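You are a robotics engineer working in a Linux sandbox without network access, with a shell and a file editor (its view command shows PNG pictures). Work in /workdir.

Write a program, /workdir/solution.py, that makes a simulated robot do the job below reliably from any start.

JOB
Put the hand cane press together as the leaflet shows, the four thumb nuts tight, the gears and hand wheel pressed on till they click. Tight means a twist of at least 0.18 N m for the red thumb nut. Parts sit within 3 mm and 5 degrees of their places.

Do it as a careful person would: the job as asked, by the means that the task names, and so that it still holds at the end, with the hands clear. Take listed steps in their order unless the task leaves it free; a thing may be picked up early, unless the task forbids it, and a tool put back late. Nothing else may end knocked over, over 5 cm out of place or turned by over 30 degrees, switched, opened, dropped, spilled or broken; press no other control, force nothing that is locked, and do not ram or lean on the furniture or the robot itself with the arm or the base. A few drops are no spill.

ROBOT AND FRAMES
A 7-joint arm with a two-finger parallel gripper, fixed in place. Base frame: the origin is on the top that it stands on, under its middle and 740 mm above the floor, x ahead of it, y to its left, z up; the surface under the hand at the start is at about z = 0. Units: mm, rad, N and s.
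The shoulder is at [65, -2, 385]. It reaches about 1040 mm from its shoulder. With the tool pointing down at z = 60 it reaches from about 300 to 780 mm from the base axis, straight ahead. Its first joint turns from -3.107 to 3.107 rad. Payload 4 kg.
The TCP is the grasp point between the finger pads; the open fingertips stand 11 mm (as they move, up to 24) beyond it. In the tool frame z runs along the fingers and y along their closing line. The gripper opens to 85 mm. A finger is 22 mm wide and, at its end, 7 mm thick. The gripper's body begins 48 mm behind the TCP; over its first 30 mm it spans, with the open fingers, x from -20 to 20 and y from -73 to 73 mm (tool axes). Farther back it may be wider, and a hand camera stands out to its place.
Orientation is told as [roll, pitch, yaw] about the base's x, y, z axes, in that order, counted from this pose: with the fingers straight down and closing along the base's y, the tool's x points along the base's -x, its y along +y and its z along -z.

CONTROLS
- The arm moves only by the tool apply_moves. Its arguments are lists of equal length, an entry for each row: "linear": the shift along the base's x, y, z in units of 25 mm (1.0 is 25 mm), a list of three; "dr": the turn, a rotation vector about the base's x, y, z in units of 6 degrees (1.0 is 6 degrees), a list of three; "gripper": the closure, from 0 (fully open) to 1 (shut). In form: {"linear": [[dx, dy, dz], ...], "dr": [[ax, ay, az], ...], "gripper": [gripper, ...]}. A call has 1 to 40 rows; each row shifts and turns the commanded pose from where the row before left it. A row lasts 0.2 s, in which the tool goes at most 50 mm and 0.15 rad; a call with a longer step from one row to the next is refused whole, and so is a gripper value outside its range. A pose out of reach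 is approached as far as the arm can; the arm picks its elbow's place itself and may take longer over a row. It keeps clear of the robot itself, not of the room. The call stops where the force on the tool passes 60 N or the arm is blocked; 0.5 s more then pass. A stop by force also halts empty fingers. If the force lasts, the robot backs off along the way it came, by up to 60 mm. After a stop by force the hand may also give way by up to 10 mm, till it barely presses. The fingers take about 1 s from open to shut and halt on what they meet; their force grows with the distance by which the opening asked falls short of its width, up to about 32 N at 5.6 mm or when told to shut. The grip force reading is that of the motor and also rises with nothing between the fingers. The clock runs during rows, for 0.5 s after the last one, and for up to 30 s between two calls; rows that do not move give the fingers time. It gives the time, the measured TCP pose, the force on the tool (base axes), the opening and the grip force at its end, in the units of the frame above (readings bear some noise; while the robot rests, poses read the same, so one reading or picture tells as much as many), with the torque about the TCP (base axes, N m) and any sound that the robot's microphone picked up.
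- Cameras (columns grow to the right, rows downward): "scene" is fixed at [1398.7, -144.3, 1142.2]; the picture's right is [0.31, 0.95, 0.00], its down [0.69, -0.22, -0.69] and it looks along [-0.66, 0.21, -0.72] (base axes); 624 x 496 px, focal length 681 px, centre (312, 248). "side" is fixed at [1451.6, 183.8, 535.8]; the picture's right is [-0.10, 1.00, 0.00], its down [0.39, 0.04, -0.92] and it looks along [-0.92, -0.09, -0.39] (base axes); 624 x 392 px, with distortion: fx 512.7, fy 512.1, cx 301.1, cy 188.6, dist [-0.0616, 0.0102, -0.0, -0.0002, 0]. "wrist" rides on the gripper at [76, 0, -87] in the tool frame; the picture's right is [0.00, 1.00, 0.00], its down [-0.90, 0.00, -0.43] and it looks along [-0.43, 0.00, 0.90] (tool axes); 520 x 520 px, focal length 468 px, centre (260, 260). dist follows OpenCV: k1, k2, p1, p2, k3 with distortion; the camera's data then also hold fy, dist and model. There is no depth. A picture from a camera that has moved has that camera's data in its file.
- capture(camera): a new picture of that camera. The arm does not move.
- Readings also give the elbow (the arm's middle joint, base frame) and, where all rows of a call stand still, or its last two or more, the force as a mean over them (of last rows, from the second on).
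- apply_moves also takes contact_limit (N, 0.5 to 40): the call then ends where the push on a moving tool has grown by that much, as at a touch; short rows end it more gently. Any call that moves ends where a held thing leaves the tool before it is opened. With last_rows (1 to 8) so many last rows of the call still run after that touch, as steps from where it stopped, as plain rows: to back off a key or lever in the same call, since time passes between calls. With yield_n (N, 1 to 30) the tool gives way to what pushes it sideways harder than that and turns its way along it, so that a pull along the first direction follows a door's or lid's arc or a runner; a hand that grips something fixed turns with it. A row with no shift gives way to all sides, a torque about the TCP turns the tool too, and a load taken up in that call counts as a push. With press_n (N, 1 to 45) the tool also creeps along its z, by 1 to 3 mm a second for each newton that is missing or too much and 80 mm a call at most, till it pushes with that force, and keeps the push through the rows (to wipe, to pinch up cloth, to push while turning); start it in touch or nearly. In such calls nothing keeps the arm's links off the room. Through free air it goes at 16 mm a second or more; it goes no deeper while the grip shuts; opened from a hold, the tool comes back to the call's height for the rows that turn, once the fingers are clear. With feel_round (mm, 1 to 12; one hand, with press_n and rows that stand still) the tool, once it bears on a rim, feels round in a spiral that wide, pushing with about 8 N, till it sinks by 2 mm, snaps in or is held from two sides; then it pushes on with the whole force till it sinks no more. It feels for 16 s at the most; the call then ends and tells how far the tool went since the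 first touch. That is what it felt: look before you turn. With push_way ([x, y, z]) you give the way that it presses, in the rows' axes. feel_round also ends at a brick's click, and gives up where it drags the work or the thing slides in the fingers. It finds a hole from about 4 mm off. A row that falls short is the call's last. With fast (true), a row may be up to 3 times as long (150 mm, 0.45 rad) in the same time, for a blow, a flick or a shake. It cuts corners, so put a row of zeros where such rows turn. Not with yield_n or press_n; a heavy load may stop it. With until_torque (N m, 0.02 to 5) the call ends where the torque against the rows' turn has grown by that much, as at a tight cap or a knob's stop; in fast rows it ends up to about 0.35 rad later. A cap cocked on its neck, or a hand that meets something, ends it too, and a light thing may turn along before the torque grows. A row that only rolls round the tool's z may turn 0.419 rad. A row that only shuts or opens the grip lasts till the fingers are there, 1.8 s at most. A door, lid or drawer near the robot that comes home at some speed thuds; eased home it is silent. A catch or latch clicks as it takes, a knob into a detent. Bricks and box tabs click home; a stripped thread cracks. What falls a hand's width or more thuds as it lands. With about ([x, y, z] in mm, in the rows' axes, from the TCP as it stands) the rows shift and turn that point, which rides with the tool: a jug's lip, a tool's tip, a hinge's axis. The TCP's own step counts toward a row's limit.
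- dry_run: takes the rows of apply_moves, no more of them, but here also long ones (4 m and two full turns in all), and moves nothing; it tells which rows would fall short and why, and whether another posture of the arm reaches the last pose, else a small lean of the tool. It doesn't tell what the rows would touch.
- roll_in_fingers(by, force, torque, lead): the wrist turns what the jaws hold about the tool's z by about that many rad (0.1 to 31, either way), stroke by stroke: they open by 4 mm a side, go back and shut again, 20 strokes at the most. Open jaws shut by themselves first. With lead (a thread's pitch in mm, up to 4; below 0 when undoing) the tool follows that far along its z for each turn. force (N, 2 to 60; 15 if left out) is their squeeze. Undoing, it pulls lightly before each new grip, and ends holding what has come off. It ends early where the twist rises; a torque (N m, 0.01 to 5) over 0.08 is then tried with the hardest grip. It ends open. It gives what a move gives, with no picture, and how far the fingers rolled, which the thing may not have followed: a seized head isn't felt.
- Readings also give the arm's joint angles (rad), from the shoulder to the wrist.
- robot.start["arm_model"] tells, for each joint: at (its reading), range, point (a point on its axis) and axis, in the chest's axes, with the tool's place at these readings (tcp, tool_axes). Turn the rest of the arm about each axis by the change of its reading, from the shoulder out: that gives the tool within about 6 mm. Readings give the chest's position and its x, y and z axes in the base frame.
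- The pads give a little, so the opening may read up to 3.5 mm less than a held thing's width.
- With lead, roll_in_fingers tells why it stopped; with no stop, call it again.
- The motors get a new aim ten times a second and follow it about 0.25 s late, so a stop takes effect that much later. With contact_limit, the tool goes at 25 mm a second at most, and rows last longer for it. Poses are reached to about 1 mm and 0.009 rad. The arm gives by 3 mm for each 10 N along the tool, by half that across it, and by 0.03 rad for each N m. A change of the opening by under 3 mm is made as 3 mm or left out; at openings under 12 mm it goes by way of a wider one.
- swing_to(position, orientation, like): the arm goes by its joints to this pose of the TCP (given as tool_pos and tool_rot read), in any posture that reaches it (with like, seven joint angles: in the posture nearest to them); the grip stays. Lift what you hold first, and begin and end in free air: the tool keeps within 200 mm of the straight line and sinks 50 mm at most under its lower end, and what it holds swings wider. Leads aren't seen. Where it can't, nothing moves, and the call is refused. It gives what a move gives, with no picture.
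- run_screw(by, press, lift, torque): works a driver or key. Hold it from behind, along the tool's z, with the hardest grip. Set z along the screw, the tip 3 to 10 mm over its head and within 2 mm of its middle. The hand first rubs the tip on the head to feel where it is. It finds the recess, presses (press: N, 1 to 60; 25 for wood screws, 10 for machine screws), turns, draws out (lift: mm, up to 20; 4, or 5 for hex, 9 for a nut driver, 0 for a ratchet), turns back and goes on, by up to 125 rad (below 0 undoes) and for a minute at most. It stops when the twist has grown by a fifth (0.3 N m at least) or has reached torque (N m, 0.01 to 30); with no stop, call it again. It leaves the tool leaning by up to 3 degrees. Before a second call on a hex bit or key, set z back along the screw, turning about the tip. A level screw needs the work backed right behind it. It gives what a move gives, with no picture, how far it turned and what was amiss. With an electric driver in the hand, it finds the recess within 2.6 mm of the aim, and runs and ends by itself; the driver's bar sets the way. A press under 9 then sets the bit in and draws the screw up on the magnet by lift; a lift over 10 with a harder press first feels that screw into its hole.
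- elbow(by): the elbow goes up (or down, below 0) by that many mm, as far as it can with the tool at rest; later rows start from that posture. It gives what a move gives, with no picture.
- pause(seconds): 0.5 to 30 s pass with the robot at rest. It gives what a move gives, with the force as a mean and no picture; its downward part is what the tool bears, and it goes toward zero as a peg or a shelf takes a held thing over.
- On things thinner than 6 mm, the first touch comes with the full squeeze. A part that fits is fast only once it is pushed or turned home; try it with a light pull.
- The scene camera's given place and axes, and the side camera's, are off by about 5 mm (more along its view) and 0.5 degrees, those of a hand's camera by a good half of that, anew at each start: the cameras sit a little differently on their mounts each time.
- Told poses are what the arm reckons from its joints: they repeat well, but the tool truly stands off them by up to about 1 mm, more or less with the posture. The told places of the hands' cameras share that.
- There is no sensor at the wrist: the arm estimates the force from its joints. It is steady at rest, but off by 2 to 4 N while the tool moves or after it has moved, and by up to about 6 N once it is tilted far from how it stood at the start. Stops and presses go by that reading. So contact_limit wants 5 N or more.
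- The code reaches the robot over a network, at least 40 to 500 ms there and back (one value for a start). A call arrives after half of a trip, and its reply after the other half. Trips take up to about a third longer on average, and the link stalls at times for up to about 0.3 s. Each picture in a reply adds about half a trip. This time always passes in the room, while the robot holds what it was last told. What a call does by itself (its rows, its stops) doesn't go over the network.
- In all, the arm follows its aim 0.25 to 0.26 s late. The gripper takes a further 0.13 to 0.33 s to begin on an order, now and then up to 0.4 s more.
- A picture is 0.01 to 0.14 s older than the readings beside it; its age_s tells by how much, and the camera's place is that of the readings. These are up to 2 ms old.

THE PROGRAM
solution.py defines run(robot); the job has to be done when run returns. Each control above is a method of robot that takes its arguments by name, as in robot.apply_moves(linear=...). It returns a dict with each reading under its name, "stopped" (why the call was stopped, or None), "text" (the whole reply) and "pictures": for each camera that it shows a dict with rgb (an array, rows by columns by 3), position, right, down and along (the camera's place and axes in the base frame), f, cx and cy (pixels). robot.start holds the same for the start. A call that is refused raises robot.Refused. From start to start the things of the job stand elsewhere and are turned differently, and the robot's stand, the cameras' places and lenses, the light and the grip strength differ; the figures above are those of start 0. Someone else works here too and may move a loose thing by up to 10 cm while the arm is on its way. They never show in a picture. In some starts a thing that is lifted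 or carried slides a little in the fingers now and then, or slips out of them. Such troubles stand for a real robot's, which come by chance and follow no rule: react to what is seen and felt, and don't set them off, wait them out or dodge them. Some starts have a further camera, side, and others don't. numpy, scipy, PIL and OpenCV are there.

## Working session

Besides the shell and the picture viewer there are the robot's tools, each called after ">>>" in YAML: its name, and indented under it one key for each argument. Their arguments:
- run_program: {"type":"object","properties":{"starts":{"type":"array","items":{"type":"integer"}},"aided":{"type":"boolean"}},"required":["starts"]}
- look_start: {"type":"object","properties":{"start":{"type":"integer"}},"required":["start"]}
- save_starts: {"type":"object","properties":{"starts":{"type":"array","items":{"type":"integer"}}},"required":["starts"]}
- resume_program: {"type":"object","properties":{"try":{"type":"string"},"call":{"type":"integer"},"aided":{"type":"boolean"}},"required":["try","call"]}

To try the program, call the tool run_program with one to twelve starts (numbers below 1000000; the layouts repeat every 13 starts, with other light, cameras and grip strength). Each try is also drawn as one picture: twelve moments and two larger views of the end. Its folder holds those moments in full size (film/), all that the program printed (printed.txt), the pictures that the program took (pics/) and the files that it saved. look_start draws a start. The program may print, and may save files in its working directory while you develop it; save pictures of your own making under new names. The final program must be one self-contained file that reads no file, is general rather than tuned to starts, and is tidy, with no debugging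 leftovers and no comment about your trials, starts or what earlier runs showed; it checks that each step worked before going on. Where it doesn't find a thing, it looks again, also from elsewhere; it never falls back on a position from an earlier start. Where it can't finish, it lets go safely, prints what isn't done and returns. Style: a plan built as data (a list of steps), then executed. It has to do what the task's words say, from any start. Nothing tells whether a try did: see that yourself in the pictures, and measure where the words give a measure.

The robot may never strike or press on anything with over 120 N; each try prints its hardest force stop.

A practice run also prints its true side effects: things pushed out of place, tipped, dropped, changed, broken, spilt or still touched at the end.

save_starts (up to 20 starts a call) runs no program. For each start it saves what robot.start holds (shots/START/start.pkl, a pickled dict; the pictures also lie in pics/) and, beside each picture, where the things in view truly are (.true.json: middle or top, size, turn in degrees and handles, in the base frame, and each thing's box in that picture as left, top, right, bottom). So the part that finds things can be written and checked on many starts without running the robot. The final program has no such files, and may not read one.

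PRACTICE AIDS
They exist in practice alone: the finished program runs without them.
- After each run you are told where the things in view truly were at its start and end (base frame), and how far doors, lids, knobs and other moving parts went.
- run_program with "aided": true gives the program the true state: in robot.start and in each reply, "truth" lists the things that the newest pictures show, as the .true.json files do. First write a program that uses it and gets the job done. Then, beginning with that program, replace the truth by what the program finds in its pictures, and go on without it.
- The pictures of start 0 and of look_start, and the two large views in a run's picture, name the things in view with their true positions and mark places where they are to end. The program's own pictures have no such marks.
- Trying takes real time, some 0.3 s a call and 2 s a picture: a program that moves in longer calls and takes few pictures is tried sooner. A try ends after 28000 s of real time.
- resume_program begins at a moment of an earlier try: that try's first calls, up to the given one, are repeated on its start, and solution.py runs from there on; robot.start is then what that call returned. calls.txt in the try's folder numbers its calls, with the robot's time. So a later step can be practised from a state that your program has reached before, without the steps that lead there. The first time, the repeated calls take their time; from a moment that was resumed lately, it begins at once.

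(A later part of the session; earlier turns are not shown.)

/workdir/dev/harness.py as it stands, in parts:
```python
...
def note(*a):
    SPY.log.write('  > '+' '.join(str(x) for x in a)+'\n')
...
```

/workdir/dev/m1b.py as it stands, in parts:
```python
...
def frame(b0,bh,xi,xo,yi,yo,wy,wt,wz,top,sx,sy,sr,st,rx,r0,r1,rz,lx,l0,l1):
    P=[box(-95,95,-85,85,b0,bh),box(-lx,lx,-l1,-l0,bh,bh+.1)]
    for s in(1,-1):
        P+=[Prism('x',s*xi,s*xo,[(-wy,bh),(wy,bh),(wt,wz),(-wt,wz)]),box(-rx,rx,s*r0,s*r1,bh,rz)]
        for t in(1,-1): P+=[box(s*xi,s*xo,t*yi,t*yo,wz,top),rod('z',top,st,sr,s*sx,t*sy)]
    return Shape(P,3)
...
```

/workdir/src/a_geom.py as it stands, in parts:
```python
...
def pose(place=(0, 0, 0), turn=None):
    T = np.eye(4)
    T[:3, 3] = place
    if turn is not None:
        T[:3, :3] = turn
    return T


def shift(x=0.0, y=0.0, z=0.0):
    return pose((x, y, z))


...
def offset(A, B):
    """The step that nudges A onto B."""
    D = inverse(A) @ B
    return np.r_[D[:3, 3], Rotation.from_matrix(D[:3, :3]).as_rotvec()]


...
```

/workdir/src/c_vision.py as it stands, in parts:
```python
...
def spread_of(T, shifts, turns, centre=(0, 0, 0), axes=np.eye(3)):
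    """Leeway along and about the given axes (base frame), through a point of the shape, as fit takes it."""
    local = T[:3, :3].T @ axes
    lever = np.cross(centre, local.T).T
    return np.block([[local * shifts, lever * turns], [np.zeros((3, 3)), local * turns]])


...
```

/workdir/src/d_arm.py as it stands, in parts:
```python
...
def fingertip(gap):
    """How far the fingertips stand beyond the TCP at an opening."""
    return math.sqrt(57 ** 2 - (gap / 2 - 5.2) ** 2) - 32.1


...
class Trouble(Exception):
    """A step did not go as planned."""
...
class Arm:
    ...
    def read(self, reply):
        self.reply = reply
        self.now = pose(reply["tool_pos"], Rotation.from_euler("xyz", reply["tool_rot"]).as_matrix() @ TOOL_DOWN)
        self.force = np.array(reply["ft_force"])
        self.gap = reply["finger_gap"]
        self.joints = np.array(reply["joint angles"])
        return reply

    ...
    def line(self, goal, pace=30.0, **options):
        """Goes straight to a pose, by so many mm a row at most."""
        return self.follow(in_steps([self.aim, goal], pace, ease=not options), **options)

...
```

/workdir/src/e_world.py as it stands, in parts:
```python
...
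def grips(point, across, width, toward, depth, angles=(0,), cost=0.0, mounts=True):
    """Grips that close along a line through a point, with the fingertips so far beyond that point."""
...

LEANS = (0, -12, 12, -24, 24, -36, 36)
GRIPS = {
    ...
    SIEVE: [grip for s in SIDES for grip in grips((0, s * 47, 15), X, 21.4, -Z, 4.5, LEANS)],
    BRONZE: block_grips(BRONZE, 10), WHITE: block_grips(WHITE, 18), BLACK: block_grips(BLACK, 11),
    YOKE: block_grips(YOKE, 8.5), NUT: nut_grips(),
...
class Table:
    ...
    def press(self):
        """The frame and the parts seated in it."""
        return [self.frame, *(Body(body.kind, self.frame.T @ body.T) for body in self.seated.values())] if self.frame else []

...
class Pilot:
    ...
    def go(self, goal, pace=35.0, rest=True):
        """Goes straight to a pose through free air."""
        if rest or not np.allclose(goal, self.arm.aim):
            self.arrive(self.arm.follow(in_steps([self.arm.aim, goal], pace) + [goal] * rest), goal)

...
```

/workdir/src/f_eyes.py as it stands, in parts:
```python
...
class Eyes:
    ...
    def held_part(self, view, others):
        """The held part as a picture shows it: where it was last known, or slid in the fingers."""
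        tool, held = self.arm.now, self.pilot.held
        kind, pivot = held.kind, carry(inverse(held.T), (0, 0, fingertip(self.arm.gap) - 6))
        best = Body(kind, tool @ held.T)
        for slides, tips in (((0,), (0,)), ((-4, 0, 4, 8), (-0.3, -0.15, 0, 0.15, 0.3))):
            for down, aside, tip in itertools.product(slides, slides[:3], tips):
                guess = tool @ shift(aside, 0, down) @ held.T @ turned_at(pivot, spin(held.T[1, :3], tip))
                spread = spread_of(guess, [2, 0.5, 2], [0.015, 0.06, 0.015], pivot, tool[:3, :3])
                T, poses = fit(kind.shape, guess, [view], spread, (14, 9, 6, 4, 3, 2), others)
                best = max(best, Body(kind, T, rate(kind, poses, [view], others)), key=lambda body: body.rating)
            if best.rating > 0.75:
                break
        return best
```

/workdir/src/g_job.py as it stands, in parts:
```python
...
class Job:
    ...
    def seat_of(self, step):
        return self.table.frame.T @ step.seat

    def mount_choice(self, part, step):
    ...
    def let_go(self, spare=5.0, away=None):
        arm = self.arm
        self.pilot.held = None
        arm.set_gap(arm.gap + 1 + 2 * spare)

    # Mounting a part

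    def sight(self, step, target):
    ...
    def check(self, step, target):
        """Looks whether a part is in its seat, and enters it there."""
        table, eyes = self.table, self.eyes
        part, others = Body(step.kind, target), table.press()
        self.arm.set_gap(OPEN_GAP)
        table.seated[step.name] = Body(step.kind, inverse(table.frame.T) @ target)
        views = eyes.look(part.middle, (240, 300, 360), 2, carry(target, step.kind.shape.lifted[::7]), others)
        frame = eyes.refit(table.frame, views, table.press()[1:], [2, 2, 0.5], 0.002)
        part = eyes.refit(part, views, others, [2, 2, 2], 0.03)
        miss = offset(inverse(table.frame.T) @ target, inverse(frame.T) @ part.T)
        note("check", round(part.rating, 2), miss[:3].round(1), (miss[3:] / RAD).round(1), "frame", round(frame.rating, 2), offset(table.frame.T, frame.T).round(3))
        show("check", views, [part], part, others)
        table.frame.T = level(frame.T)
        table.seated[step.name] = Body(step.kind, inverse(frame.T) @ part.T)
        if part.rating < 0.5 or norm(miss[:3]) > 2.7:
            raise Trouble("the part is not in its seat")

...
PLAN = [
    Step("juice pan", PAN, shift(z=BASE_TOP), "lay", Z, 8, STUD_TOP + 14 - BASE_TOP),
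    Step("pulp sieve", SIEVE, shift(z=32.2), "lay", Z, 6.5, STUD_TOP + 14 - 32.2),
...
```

View /workdir/v/a.png

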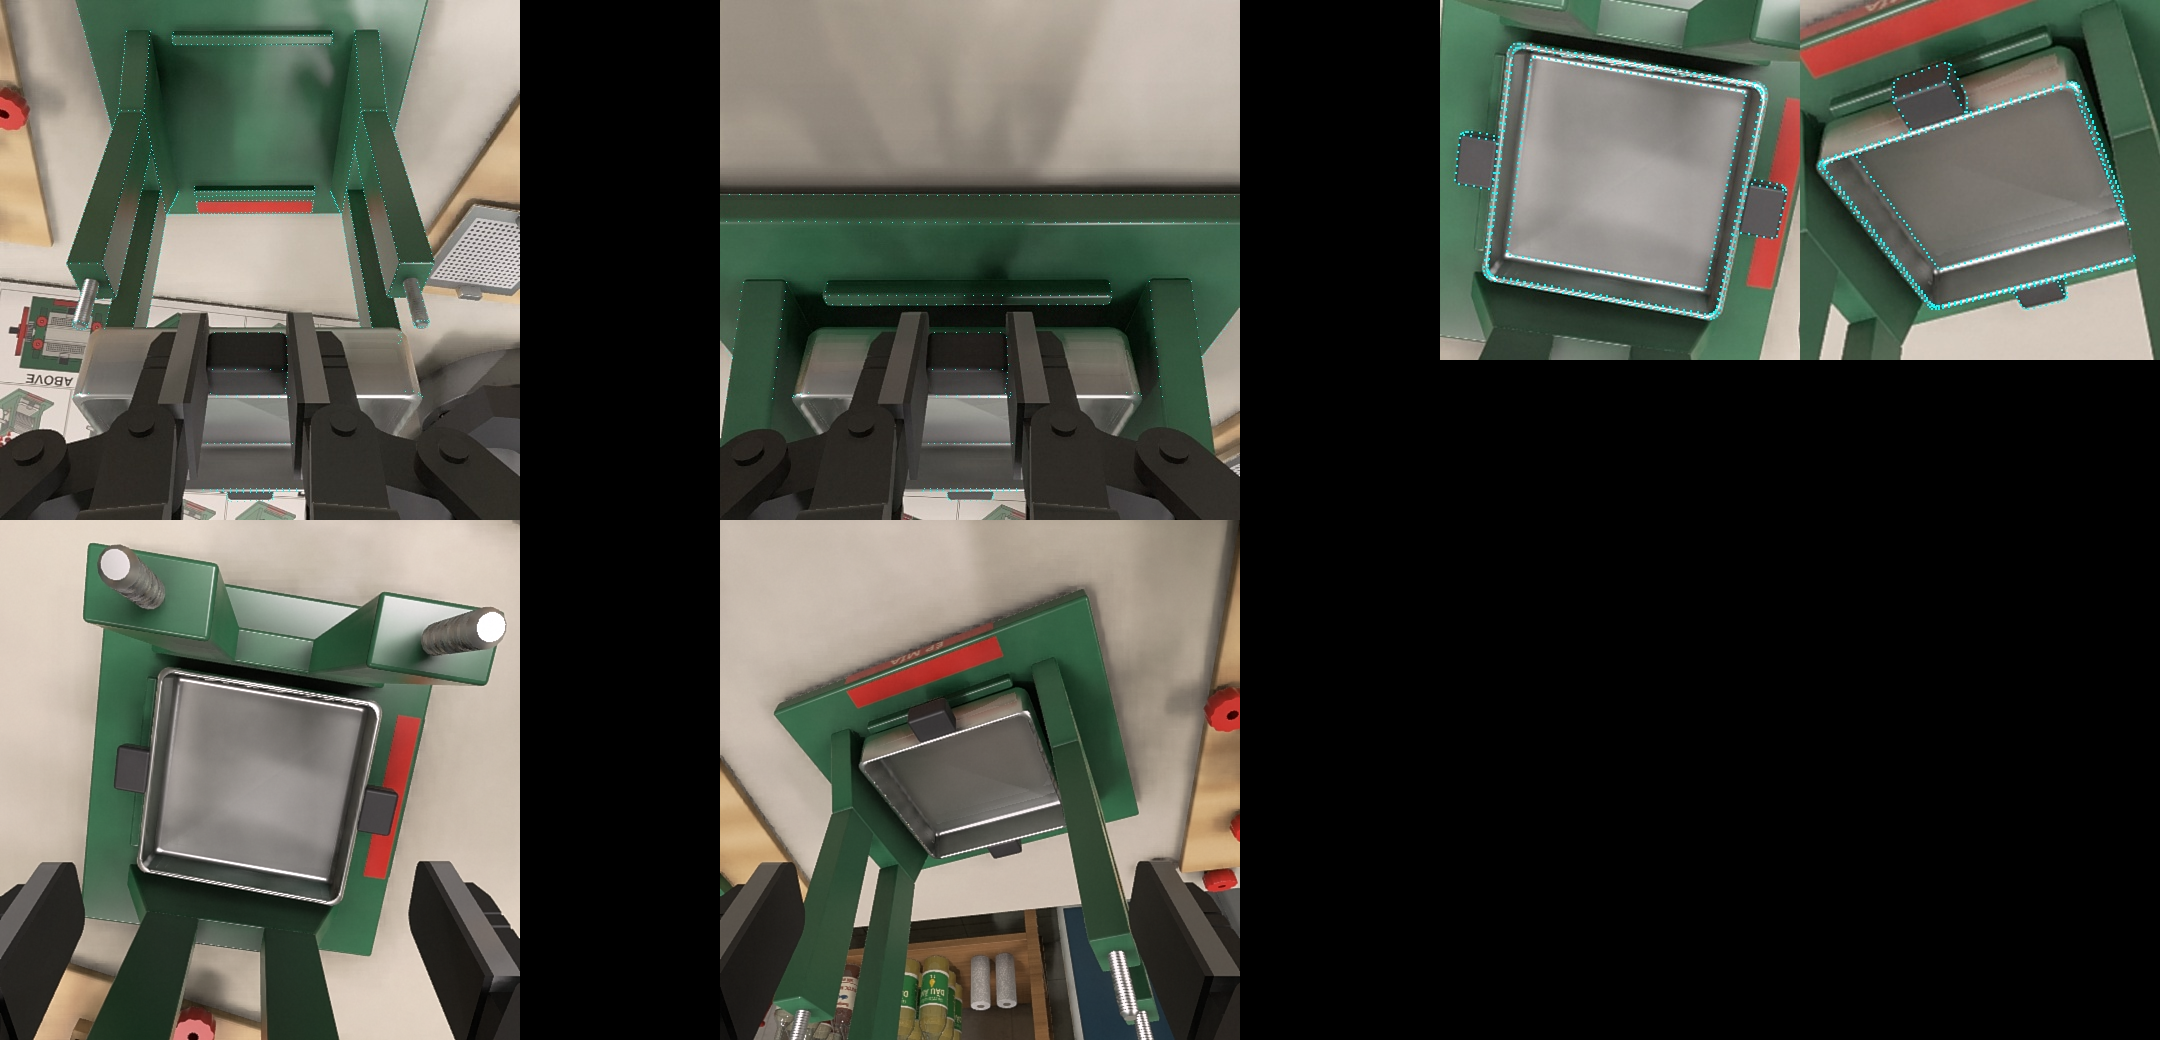

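View /workdir/runs/015_start10/film.png

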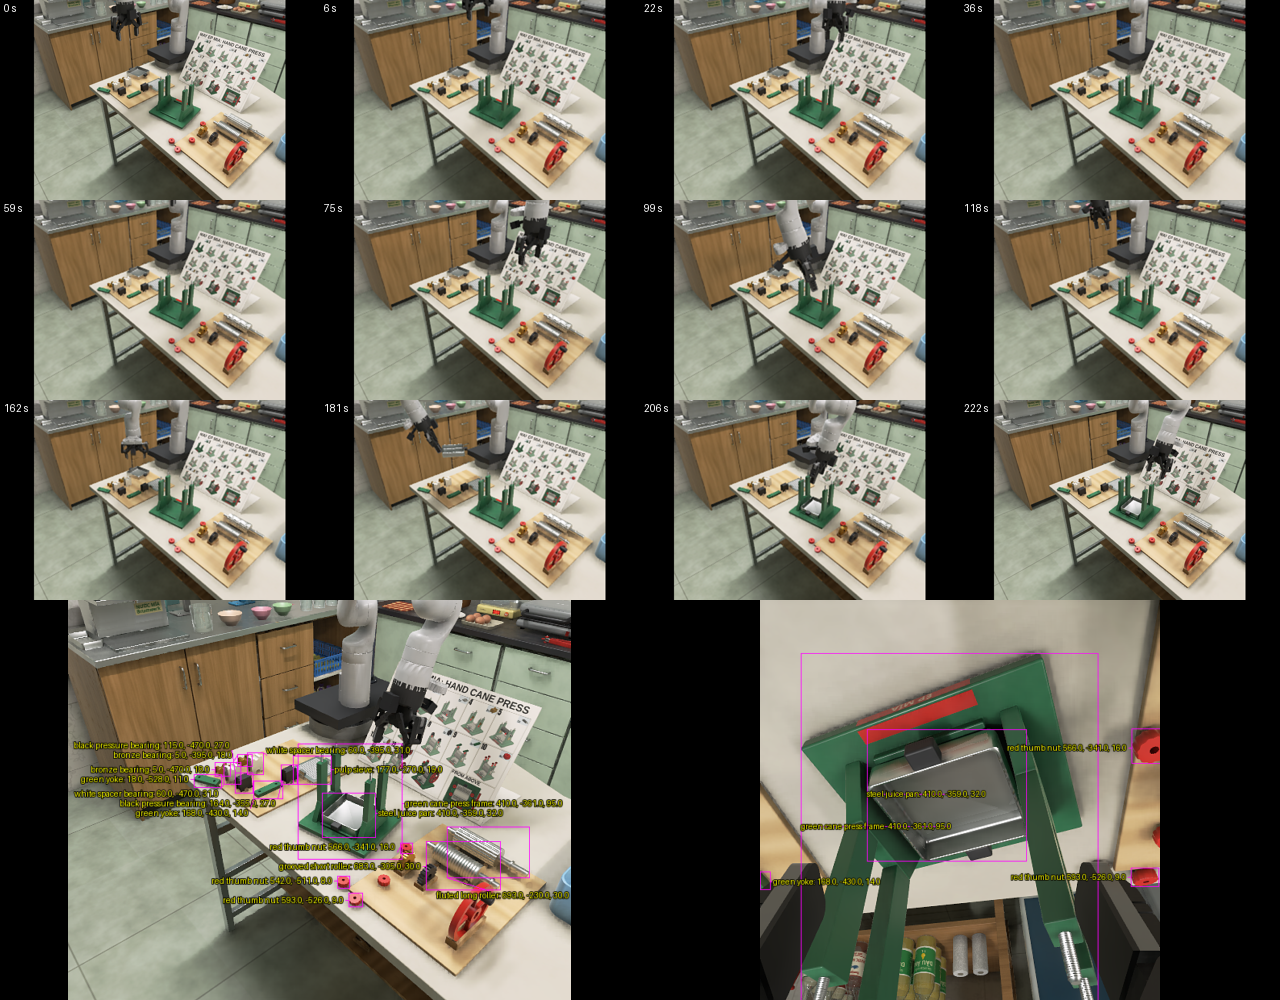

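```bash
cd /workdir && python - <<'EOF'
p='src/e_world.py'; s=open(p).read()
a=s.index('LEANS = ('); b=s.index('    BRONZE: block_grips')
s=s[:a]+'''def pan_grips():
    """Grips on either handle, clear of the wall."""
    return [grip for s, lean in itertools.product(SIDES, (-12, 0, 12, 24, 36)) for grip in
            grips((0, s * (53.6 + 11 * math.cos(lean * RAD) + 8 * abs(math.sin(lean * RAD))), 18), X, 21.6, -Z, 7, [-s * lean])]


def sieve_grips():
    """Grips on either tab, clear of the plate."""
    return [grip for s, lean in itertools.product(SIDES, (0, 12, 24, 36)) for grip in
            grips((0, s * 47, 15), X, 21.6, -Z, 5.5 * math.cos(lean * RAD) - 5 * math.sin(lean * RAD), [-s * lean])]


GRIPS = {
    PAN: pan_grips(), SIEVE: sieve_grips(),
'''+s[b:]
open(p,'w').write(s)
p='src/f_eyes.py'; s=open(p).read()
s=s.replace("spread = spread_of(guess, [2, 0.5, 2], [0.015, 0.06, 0.015], pivot, tool[:3, :3])","spread = spread_of(guess, [1, 1, 1], [0.015, 0.06, 0.015], pivot, tool[:3, :3])")
open(p,'w').write(s)
p='src/g_job.py'; s=open(p).read()
s=s.replace('''        arm = self.arm
        self.pilot.go(pose(out * (step.lead + 2.5)) @ home)
        note("entry", offset(pose(out * (step.lead + 2.5)) @ home, arm.now).round(2))
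        inside = max(step.lead - 8, 0)
        stopped = arm.line(pose(out * inside) @ home, 3, contact_limit=7)
''','''        arm, held = self.arm, self.pilot.held
        overhang = home[:3, :3] @ (fingertip(arm.gap) * Z - held.middle)
        entry = pose(0.02 * (overhang - out * (overhang @ out))) @ home
        self.pilot.go(pose(out * (step.lead + 2.5)) @ entry)
        note("entry", offset(pose(out * (step.lead + 2.5)) @ entry, arm.now).round(2))
        stopped = arm.line(pose(out * max(step.lead - 8, 2)) @ entry, 3, contact_limit=7)
''')
s=s.replace('''            raise Trouble("the part is not in its seat")''','''            print(step.name, "not in its seat", miss.round(2), part.rating)''')
s=s.replace('''        return self.table.frame.T @ step.seat
''','''        if step.kind is SIEVE:
            pan = self.table.press()[1].T
            return shift(*(pan - self.table.frame.T)[:2, 3] / 1.5) @ self.table.frame.T @ step.seat
        return self.table.frame.T @ step.seat
''')
s=s.replace('shift(z=BASE_TOP), "lay", Z, 8,','shift(z=BASE_TOP), "lay", Z, 6.5,')
open(p,'w').write(s)
EOF
ls runs/015_start10/state*; cat > dev/lg.sh <<'EOF'
# usage: lg.sh dir [from-pattern]
sed -n "/${2:-STEP}/,\$p" $1/log.txt | grep -e '>' -e '^    ' -e press_n -e sound -e click | grep -v -e STATE | sed 's/  */ /g; s/\[ /[/g; s/-0\. /0 /g; s/\b0\. /0 /g; s/the force on the tool changed by as much as was asked; the commanded pose now lies on the row.s line, as far along as the tool got/TOUCH/g' | cut -c1-${3:-200}
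EOF
```

```text
runs/015_start10/state_053_00.pkl
```

>>> resume_program:
  try: "015_start10"
  call: 53

```text
start 10: the program crashed; ended at 623 s after 244 calls; force stops 0; side effects: none; picture: runs/016_start10/film.png
truly, at the start (base frame, mm): green cane press frame middle [410.0, -361.0, 95.0], turned -169.0 degrees; steel juice pan middle [-1.0, -276.0, 20.0], turned -79.0 degrees; pulp sieve middle [177.0, -270.0, 19.0], turned 0.0 degrees; bronze bearing middle [5.0, -395.0, 18.0], turned 0.0 degrees; white spacer bearing middle [60.0, -395.0, 31.0], turned 0.0 degrees; black pressure bearing middle [164.0, -355.0, 27.0], turned -178.0 degrees; green yoke middle [168.0, -430.0, 14.0], turned 0.0 degrees; bronze bearing middle [5.0, -470.0, 18.0], turned 0.0 degrees; white spacer bearing middle [60.0, -470.0, 31.0], turned 0.0 degrees; black pressure bearing middle [115.0, -470.0, 27.0], turned 0.0 degrees; green yoke middle [18.0, -528.0, 11.0], turned 110.0 degrees; grooved short roller middle [683.0, -305.0, 30.0], turned 89.0 degrees; fluted long roller middle [693.0, -230.0, 30.0], turned 91.0 degrees; red thumb nut middle [566.0, -341.0, 16.0], turned 89.0 degrees; red thumb nut middle [542.0, -511.0, 8.0], turned -97.0 degrees; red thumb nut middle [593.0, -526.0, 9.0], turned -16.0 degrees
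truly, at the end (base frame, mm): green cane press frame middle [410.0, -361.0, 95.0], turned -169.0 degrees; steel juice pan middle [410.0, -361.0, 28.0], turned 11.0 degrees; pulp sieve middle [411.0, -361.0, 44.0], turned 11.0 degrees; bronze bearing middle [472.0, -349.0, 75.0], turned -168.0 degrees; white spacer bearing middle [60.0, -395.0, 31.0], turned 0.0 degrees; black pressure bearing middle [164.0, -355.0, 27.0], turned -178.0 degrees; green yoke middle [168.0, -430.0, 14.0], turned 0.0 degrees; bronze bearing middle [347.0, -374.0, 75.0], turned 12.0 degrees; white spacer bearing middle [347.0, -374.0, 108.0], turned 11.0 degrees; black pressure bearing middle [96.0, -420.0, 27.0], turned -1.0 degrees; green yoke middle [18.0, -528.0, 11.0], turned 110.0 degrees; grooved short roller middle [402.0, -363.0, 84.0], turned 101.0 degrees; fluted long roller middle [693.0, -230.0, 30.0], turned 92.0 degrees; red thumb nut middle [566.0, -341.0, 16.0], turned 89.0 degrees; red thumb nut middle [542.0, -511.0, 8.0], turned -97.0 degrees; red thumb nut middle [593.0, -526.0, 9.0], turned -16.0 degrees
resumed 015_start10/state_053_00.pkl
Traceback (most recent call last):
  File "solution.py", line 14, in run
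    job.mount(step)
    ~~~~~~~~~^^^^^^
  File "/workdir/src/g_job.py", line 244, in mount
    self.pick(part, choice)
    ~~~~~~~~~^^^^^^^^^^^^^^
  File "/workdir/src/g_job.py", line 147, in pick
    raise Trouble("the fingers met something")
d_arm.Trouble: the fingers met something
```

```bash
cd /workdir; D=$(ls -d runs/* | tail -1); echo $D; bash dev/lg.sh $D
```

```text
runs/016_start10
 > STEP juice pan
 > search [('juice pan', 0.84, [-1.2, -275.7, 7.5, 0.1, -0.2, 101.1])] 0.9s
 > choice 1.44 39.6 0.48 [0.2 0.04 -0.98] [0 -0.21 -0.98]
 > hover 0.89 [-0.55 0.68 1.13 0 0 0 ]
 > gripped 22.1 21.6 [-0.06 -0.36 0.43 0 0 0.01]
 > sight 0.83 [-0.31 0.4 0.63 0 0 0 ] 0.94 [-0.419 -0.418 0.02 0.001 0.001 -0.002]
 > sight 0.82 [0.66 0.9 0.04 0 0 0 ] 1.03 [-0.259 -0.472 0.291 0.002 0.003 -0.004]
 > entry [-0.09 -0.27 0.71 0 0 0 ]
 > entered None 2.1 lead 6.5
 > laid -2.0 stopped in row 1: TOUCH [1.06 -0.17 -2.3 0 0 0 ] [0.7 -0.5 0.7]
 > check 0.9 [-0.4 -0.5 0.4] [0.1 -0.2 -0.3] frame 0.99 [-0.252 0.021 -0.016 0 -0.001 0 ]
 > STEP pulp sieve
 > search [('pulp sieve', 1.02, [177.1, -269.8, 7.5, -0.0, -0.0, 0.1])] 0.5s
 > choice 2.39 39.6 0.48 [0 0.21 -0.98] [0 -0.21 -0.98]
 > hover 1.05 [0.29 0 0.73 0 0 0 ]
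 > gripped 22.1 21.6 [0.41 0.07 0.31 0 0 0 ]
 > sight 0.92 [0.6 0.08 -1.1 -0.01 0 0 ] 0.86 [-0.323 -0.437 -0.169 0.001 0.001 -0.003]
 > sight 1.03 [-0.36 -0.78 -1.6 -0.06 0 0 ] 0.96 [-0.004 -0.398 -0.324 -0.001 0 0 ]
 > entry [-0.18 0.37 -0.33 0 0 0 ]
 > entered None 2.3 lead 6.5
 > laid 0.0 None [-0.32 -0.04 -2.27 0 0 0 ] [3.1 -0.2 0.8]
 > check 1.02 [0.8 -0.9 1.1] [-0.4 -0.1 0 ] frame 1.02 [0.468 -0.269 -0.009 0 0.001 0 ]
 > STEP bronze bearing, drive side
 > search [('bronze bearing', 1.1, [4.8, -470.5, 8.2, 0.3, -0.1, -180.0])] 0.9s
 > choice 0.46 39.8 0.0 [0 -0.01 -1. ] [0 0 -1.]
 > hover 1.12 [-0.17 -0.3 -0.13 -0.01 0 0 ]
 > gripped 22.1 21.8 [0.05 -0.26 0.49 0 0 0 ]
 > sight 1.14 [-0.06 -0.18 -0.07 0.01 0 0 ] 0.98 [-0.096 0.064 0.504 0.002 -0.001 0.001]
 > sight 1.14 [0.1 -0.12 0.09 -0.01 0 0 ] 0.97 [-0.375 0.321 0.501 0.001 -0.001 0.001]
 > entry [0.41 -0.03 -0.44 0 0 0 ]
 > entered None 96.7 lead 104.69999999999999
 > laid 24.0 None [0.34 -0.08 -24.64 0 0 0 ] [1.5 0.5 -1.2]
 > check 1.11 [-0.1 0.4 0.6] [0.4 -0.4 0.4] frame 1.03 [-0.224 0.02 0.065 0.001 0 0 ]
 > STEP bronze bearing, far side
 > search [('bronze bearing', 1.13, [4.7, -395.5, 7.9, -0.2, 0.4, 0.1])] 0.8s
 > choice 1.61 39.8 0.0 [-0.01 0 -1. ] [0 0 -1.]
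 > hover 1.12 [0.03 0.34 0.01 0 0 0 ]
 > gripped 22.1 21.8 [0.56 -0.26 0.34 0 0 0 ]
 > sight 1.16 [0.35 -1.19 -2.67 -0.01 0 0 ] 1.0 [0.039 -0.134 0.309 0 0.001 0.001]
 > sight 1.16 [0.03 0.13 -0.3 0.01 0 0 ] 1.0 [0.029 -0.2 0.348 -0.001 0.002 0 ]
 > entry [0 0.2 -0.29 0 0 0 ]
 > entered None 96.7 lead 104.69999999999999
 > laid 22.0 None [-0.28 0.65 -21.39 0 0 0 ] [0.9 2.1 -1.2]
 > check 1.1 [0.4 -0.2 1. ] [0.2 -0.2 0.9] frame 0.98 [-0.177 0.099 0.045 0.001 -0.001 -0.001]
 > STEP grooved roller
 > search [('grooved roller', 0.97, [675.8, -304.9, 30.1, -0.0, -0.0, 0.1])] 1.1s
 > choice 0.0 61.6 0.0 [0 0 -1.] [0 0 -1.]
 > hover 0.91 [-0.17 0.36 0.88 0 0 0 ]
 > gripped 43.2 43.6 [-0.4 0.07 0.75 0 0 0 ]
 > sight 0.94 [-0.42 -0.26 -0.21 0 0 0 ] 1.0 [0.041 0.186 0.18 0.001 0.001 0.001]
 > sight 0.97 [0.08 -0.09 0.46 0.01 0 0 ] 0.85 [0.015 0.167 -0.155 0 0.001 0 ]
 > entry [0.22 0.16 0.17 0 0 0 ]
 > entered None 14.3 lead 22
 > laid -2.0 stopped in row 4: TOUCH [0.32 0.11 -2.03 0 0 0 ] [1.2 0.7 -6.6]
 > check 0.9 [0.2 0.6 0.9] [-0.1 0.2 0.1] frame 0.99 [-0.054 -0.186 0.063 0 -0.001 0.001]
 > STEP white spacer bearing, drive side
 > search [('white spacer bearing', 0.93, [59.8, -470.6, 8.2, -0.2, 0.0, 0.1])] 0.7s
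 > choice 0.26 39.8 0.0 [0 0 -1.] [0 0 -1.]
 > hover 0.9 [0.45 0.61 -0.06 0 0 0 ]
 > gripped 22.1 21.8 [0.53 0.28 0.37 0 0 0 ]
 > sight 0.81 [0.47 -0.31 -5.25 0 0 0 ] 0.97 [-0.027 0.155 0.18 0.001 -0.001 0 ]
 > sight 0.83 [0.21 -0.39 0.03 0 0 0 ] 0.99 [0.002 0.754 0.332 0.001 -0.001 0 ]
 > entry [-0.07 -0.63 -0.33 0 0 0 ]
 > entered None 77.0 lead 84.69999999999999
 > laid -2.0 stopped in row 16: TOUCH [-0.19 -0.02 -0.63 0 0 0 ] [0.8 0.2 -0.1]
 > check 0.94 [0.1 -0.3 1.8] [0.1 -0.3 0.1] frame 0.85 [0.25 0.201 0.101 0.001 0 0 ]
 > STEP white spacer bearing, far side
 > search [('white spacer bearing', 0.96, [59.5, -395.7, 8.4, -0.2, 0.0, 0.2])] 0.6s
 > choice 1.29 39.8 0.0 [0 0 -1.] [0 0 -1.]
 > hover 0.9 [0.53 0.45 -0.46 0 0 0 ]
```

```bash
cd /workdir && ls -la src dev && wc -l src/*.py
```

```text
dev:
total 148
drwxr-xr-x  3 agent agent 4096 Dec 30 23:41 .
drwxr-xr-x 10 agent agent 4096 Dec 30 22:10 ..
drwxr-xr-x  2 agent agent 4096 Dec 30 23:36 __pycache__
-rw-r--r--  1 agent agent 3038 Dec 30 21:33 base.py
-rw-r--r--  1 agent agent 1095 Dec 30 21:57 hand.py
-rw-r--r--  1 agent agent 3359 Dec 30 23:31 harness.py
-rw-r--r--  1 agent agent 3503 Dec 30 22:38 joint.py
-rw-r--r--  1 agent agent 3323 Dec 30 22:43 joint2.py
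-rw-r--r--  1 agent agent  364 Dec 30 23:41 lg.sh
-rw-r--r--  1 agent agent 3231 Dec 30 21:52 m1.py
-rw-r--r--  1 agent agent 2973 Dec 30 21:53 m1b.py
-rw-r--r--  1 agent agent 2512 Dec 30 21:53 m2.py
-rw-r--r--  1 agent agent 2464 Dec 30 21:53 m2b.py
-rw-r--r--  1 agent agent 5278 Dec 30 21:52 measure.py
-rw-r--r--  1 agent agent 1120 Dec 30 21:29 mont.py
-rw-r--r--  1 agent agent  133 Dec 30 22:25 par.sh
-rw-r--r--  1 agent agent  584 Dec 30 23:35 s_dev.py
-rw-r--r--  1 agent agent 1132 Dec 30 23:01 s_survey.py
-rw-r--r--  1 agent agent  597 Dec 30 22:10 sheet.py
-rw-r--r--  1 agent agent    6 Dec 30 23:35 stop.txt
-rw-r--r--  1 agent agent  547 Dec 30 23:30 t1.py
-rw-r--r--  1 agent agent  432 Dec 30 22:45 t_cal.py
-rw-r--r--  1 agent agent  684 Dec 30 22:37 t_close.py
-rw-r--r--  1 agent agent 2309 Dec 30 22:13 t_col.py
-rw-r--r--  1 agent agent  488 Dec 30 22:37 t_foc.py
-rw-r--r--  1 agent agent  736 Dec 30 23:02 t_leaf.py
-rw-r--r--  1 agent agent 2131 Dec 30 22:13 t_meas.py
-rw-r--r--  1 agent agent  849 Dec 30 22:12 t_ortho.py
-rw-r--r--  1 agent agent 1483 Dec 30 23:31 t_plan.py
-rw-r--r--  1 agent agent  557 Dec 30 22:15 t_scene.py
-rw-r--r--  1 agent agent  912 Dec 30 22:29 t_seed.py
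-rw-r--r--  1 agent agent  493 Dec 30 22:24 t_show.py
-rw-r--r--  1 agent agent  526 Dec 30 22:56 t_stand.py
-rw-r--r--  1 agent agent 1824 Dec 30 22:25 t_survey.py
-rw-r--r--  1 agent agent 1061 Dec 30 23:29 t_sv.py
-rw-r--r--  1 agent agent 1361 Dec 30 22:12 vis.py

src:
total 104
drwxr-xr-x  3 agent agent  4096 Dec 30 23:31 .
drwxr-xr-x 10 agent agent  4096 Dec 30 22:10 ..
drwxr-xr-x  2 agent agent  4096 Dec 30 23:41 __pycache__
-rw-r--r--  1 agent agent  9233 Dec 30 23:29 a_geom.py
-rw-r--r--  1 agent agent  6705 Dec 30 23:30 b_parts.py
-rw-r--r--  1 agent agent 20909 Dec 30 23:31 c_vision.py
-rw-r--r--  1 agent agent  7447 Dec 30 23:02 d_arm.py
-rw-r--r--  1 agent agent 10475 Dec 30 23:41 e_world.py
-rw-r--r--  1 agent agent  9130 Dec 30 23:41 f_eyes.py
-rw-r--r--  1 agent agent 12804 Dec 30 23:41 g_job.py
  241 src/a_geom.py
  131 src/b_parts.py
  393 src/c_vision.py
  160 src/d_arm.py
  226 src/e_world.py
  168 src/f_eyes.py
  281 src/g_job.py
 1600 total
```

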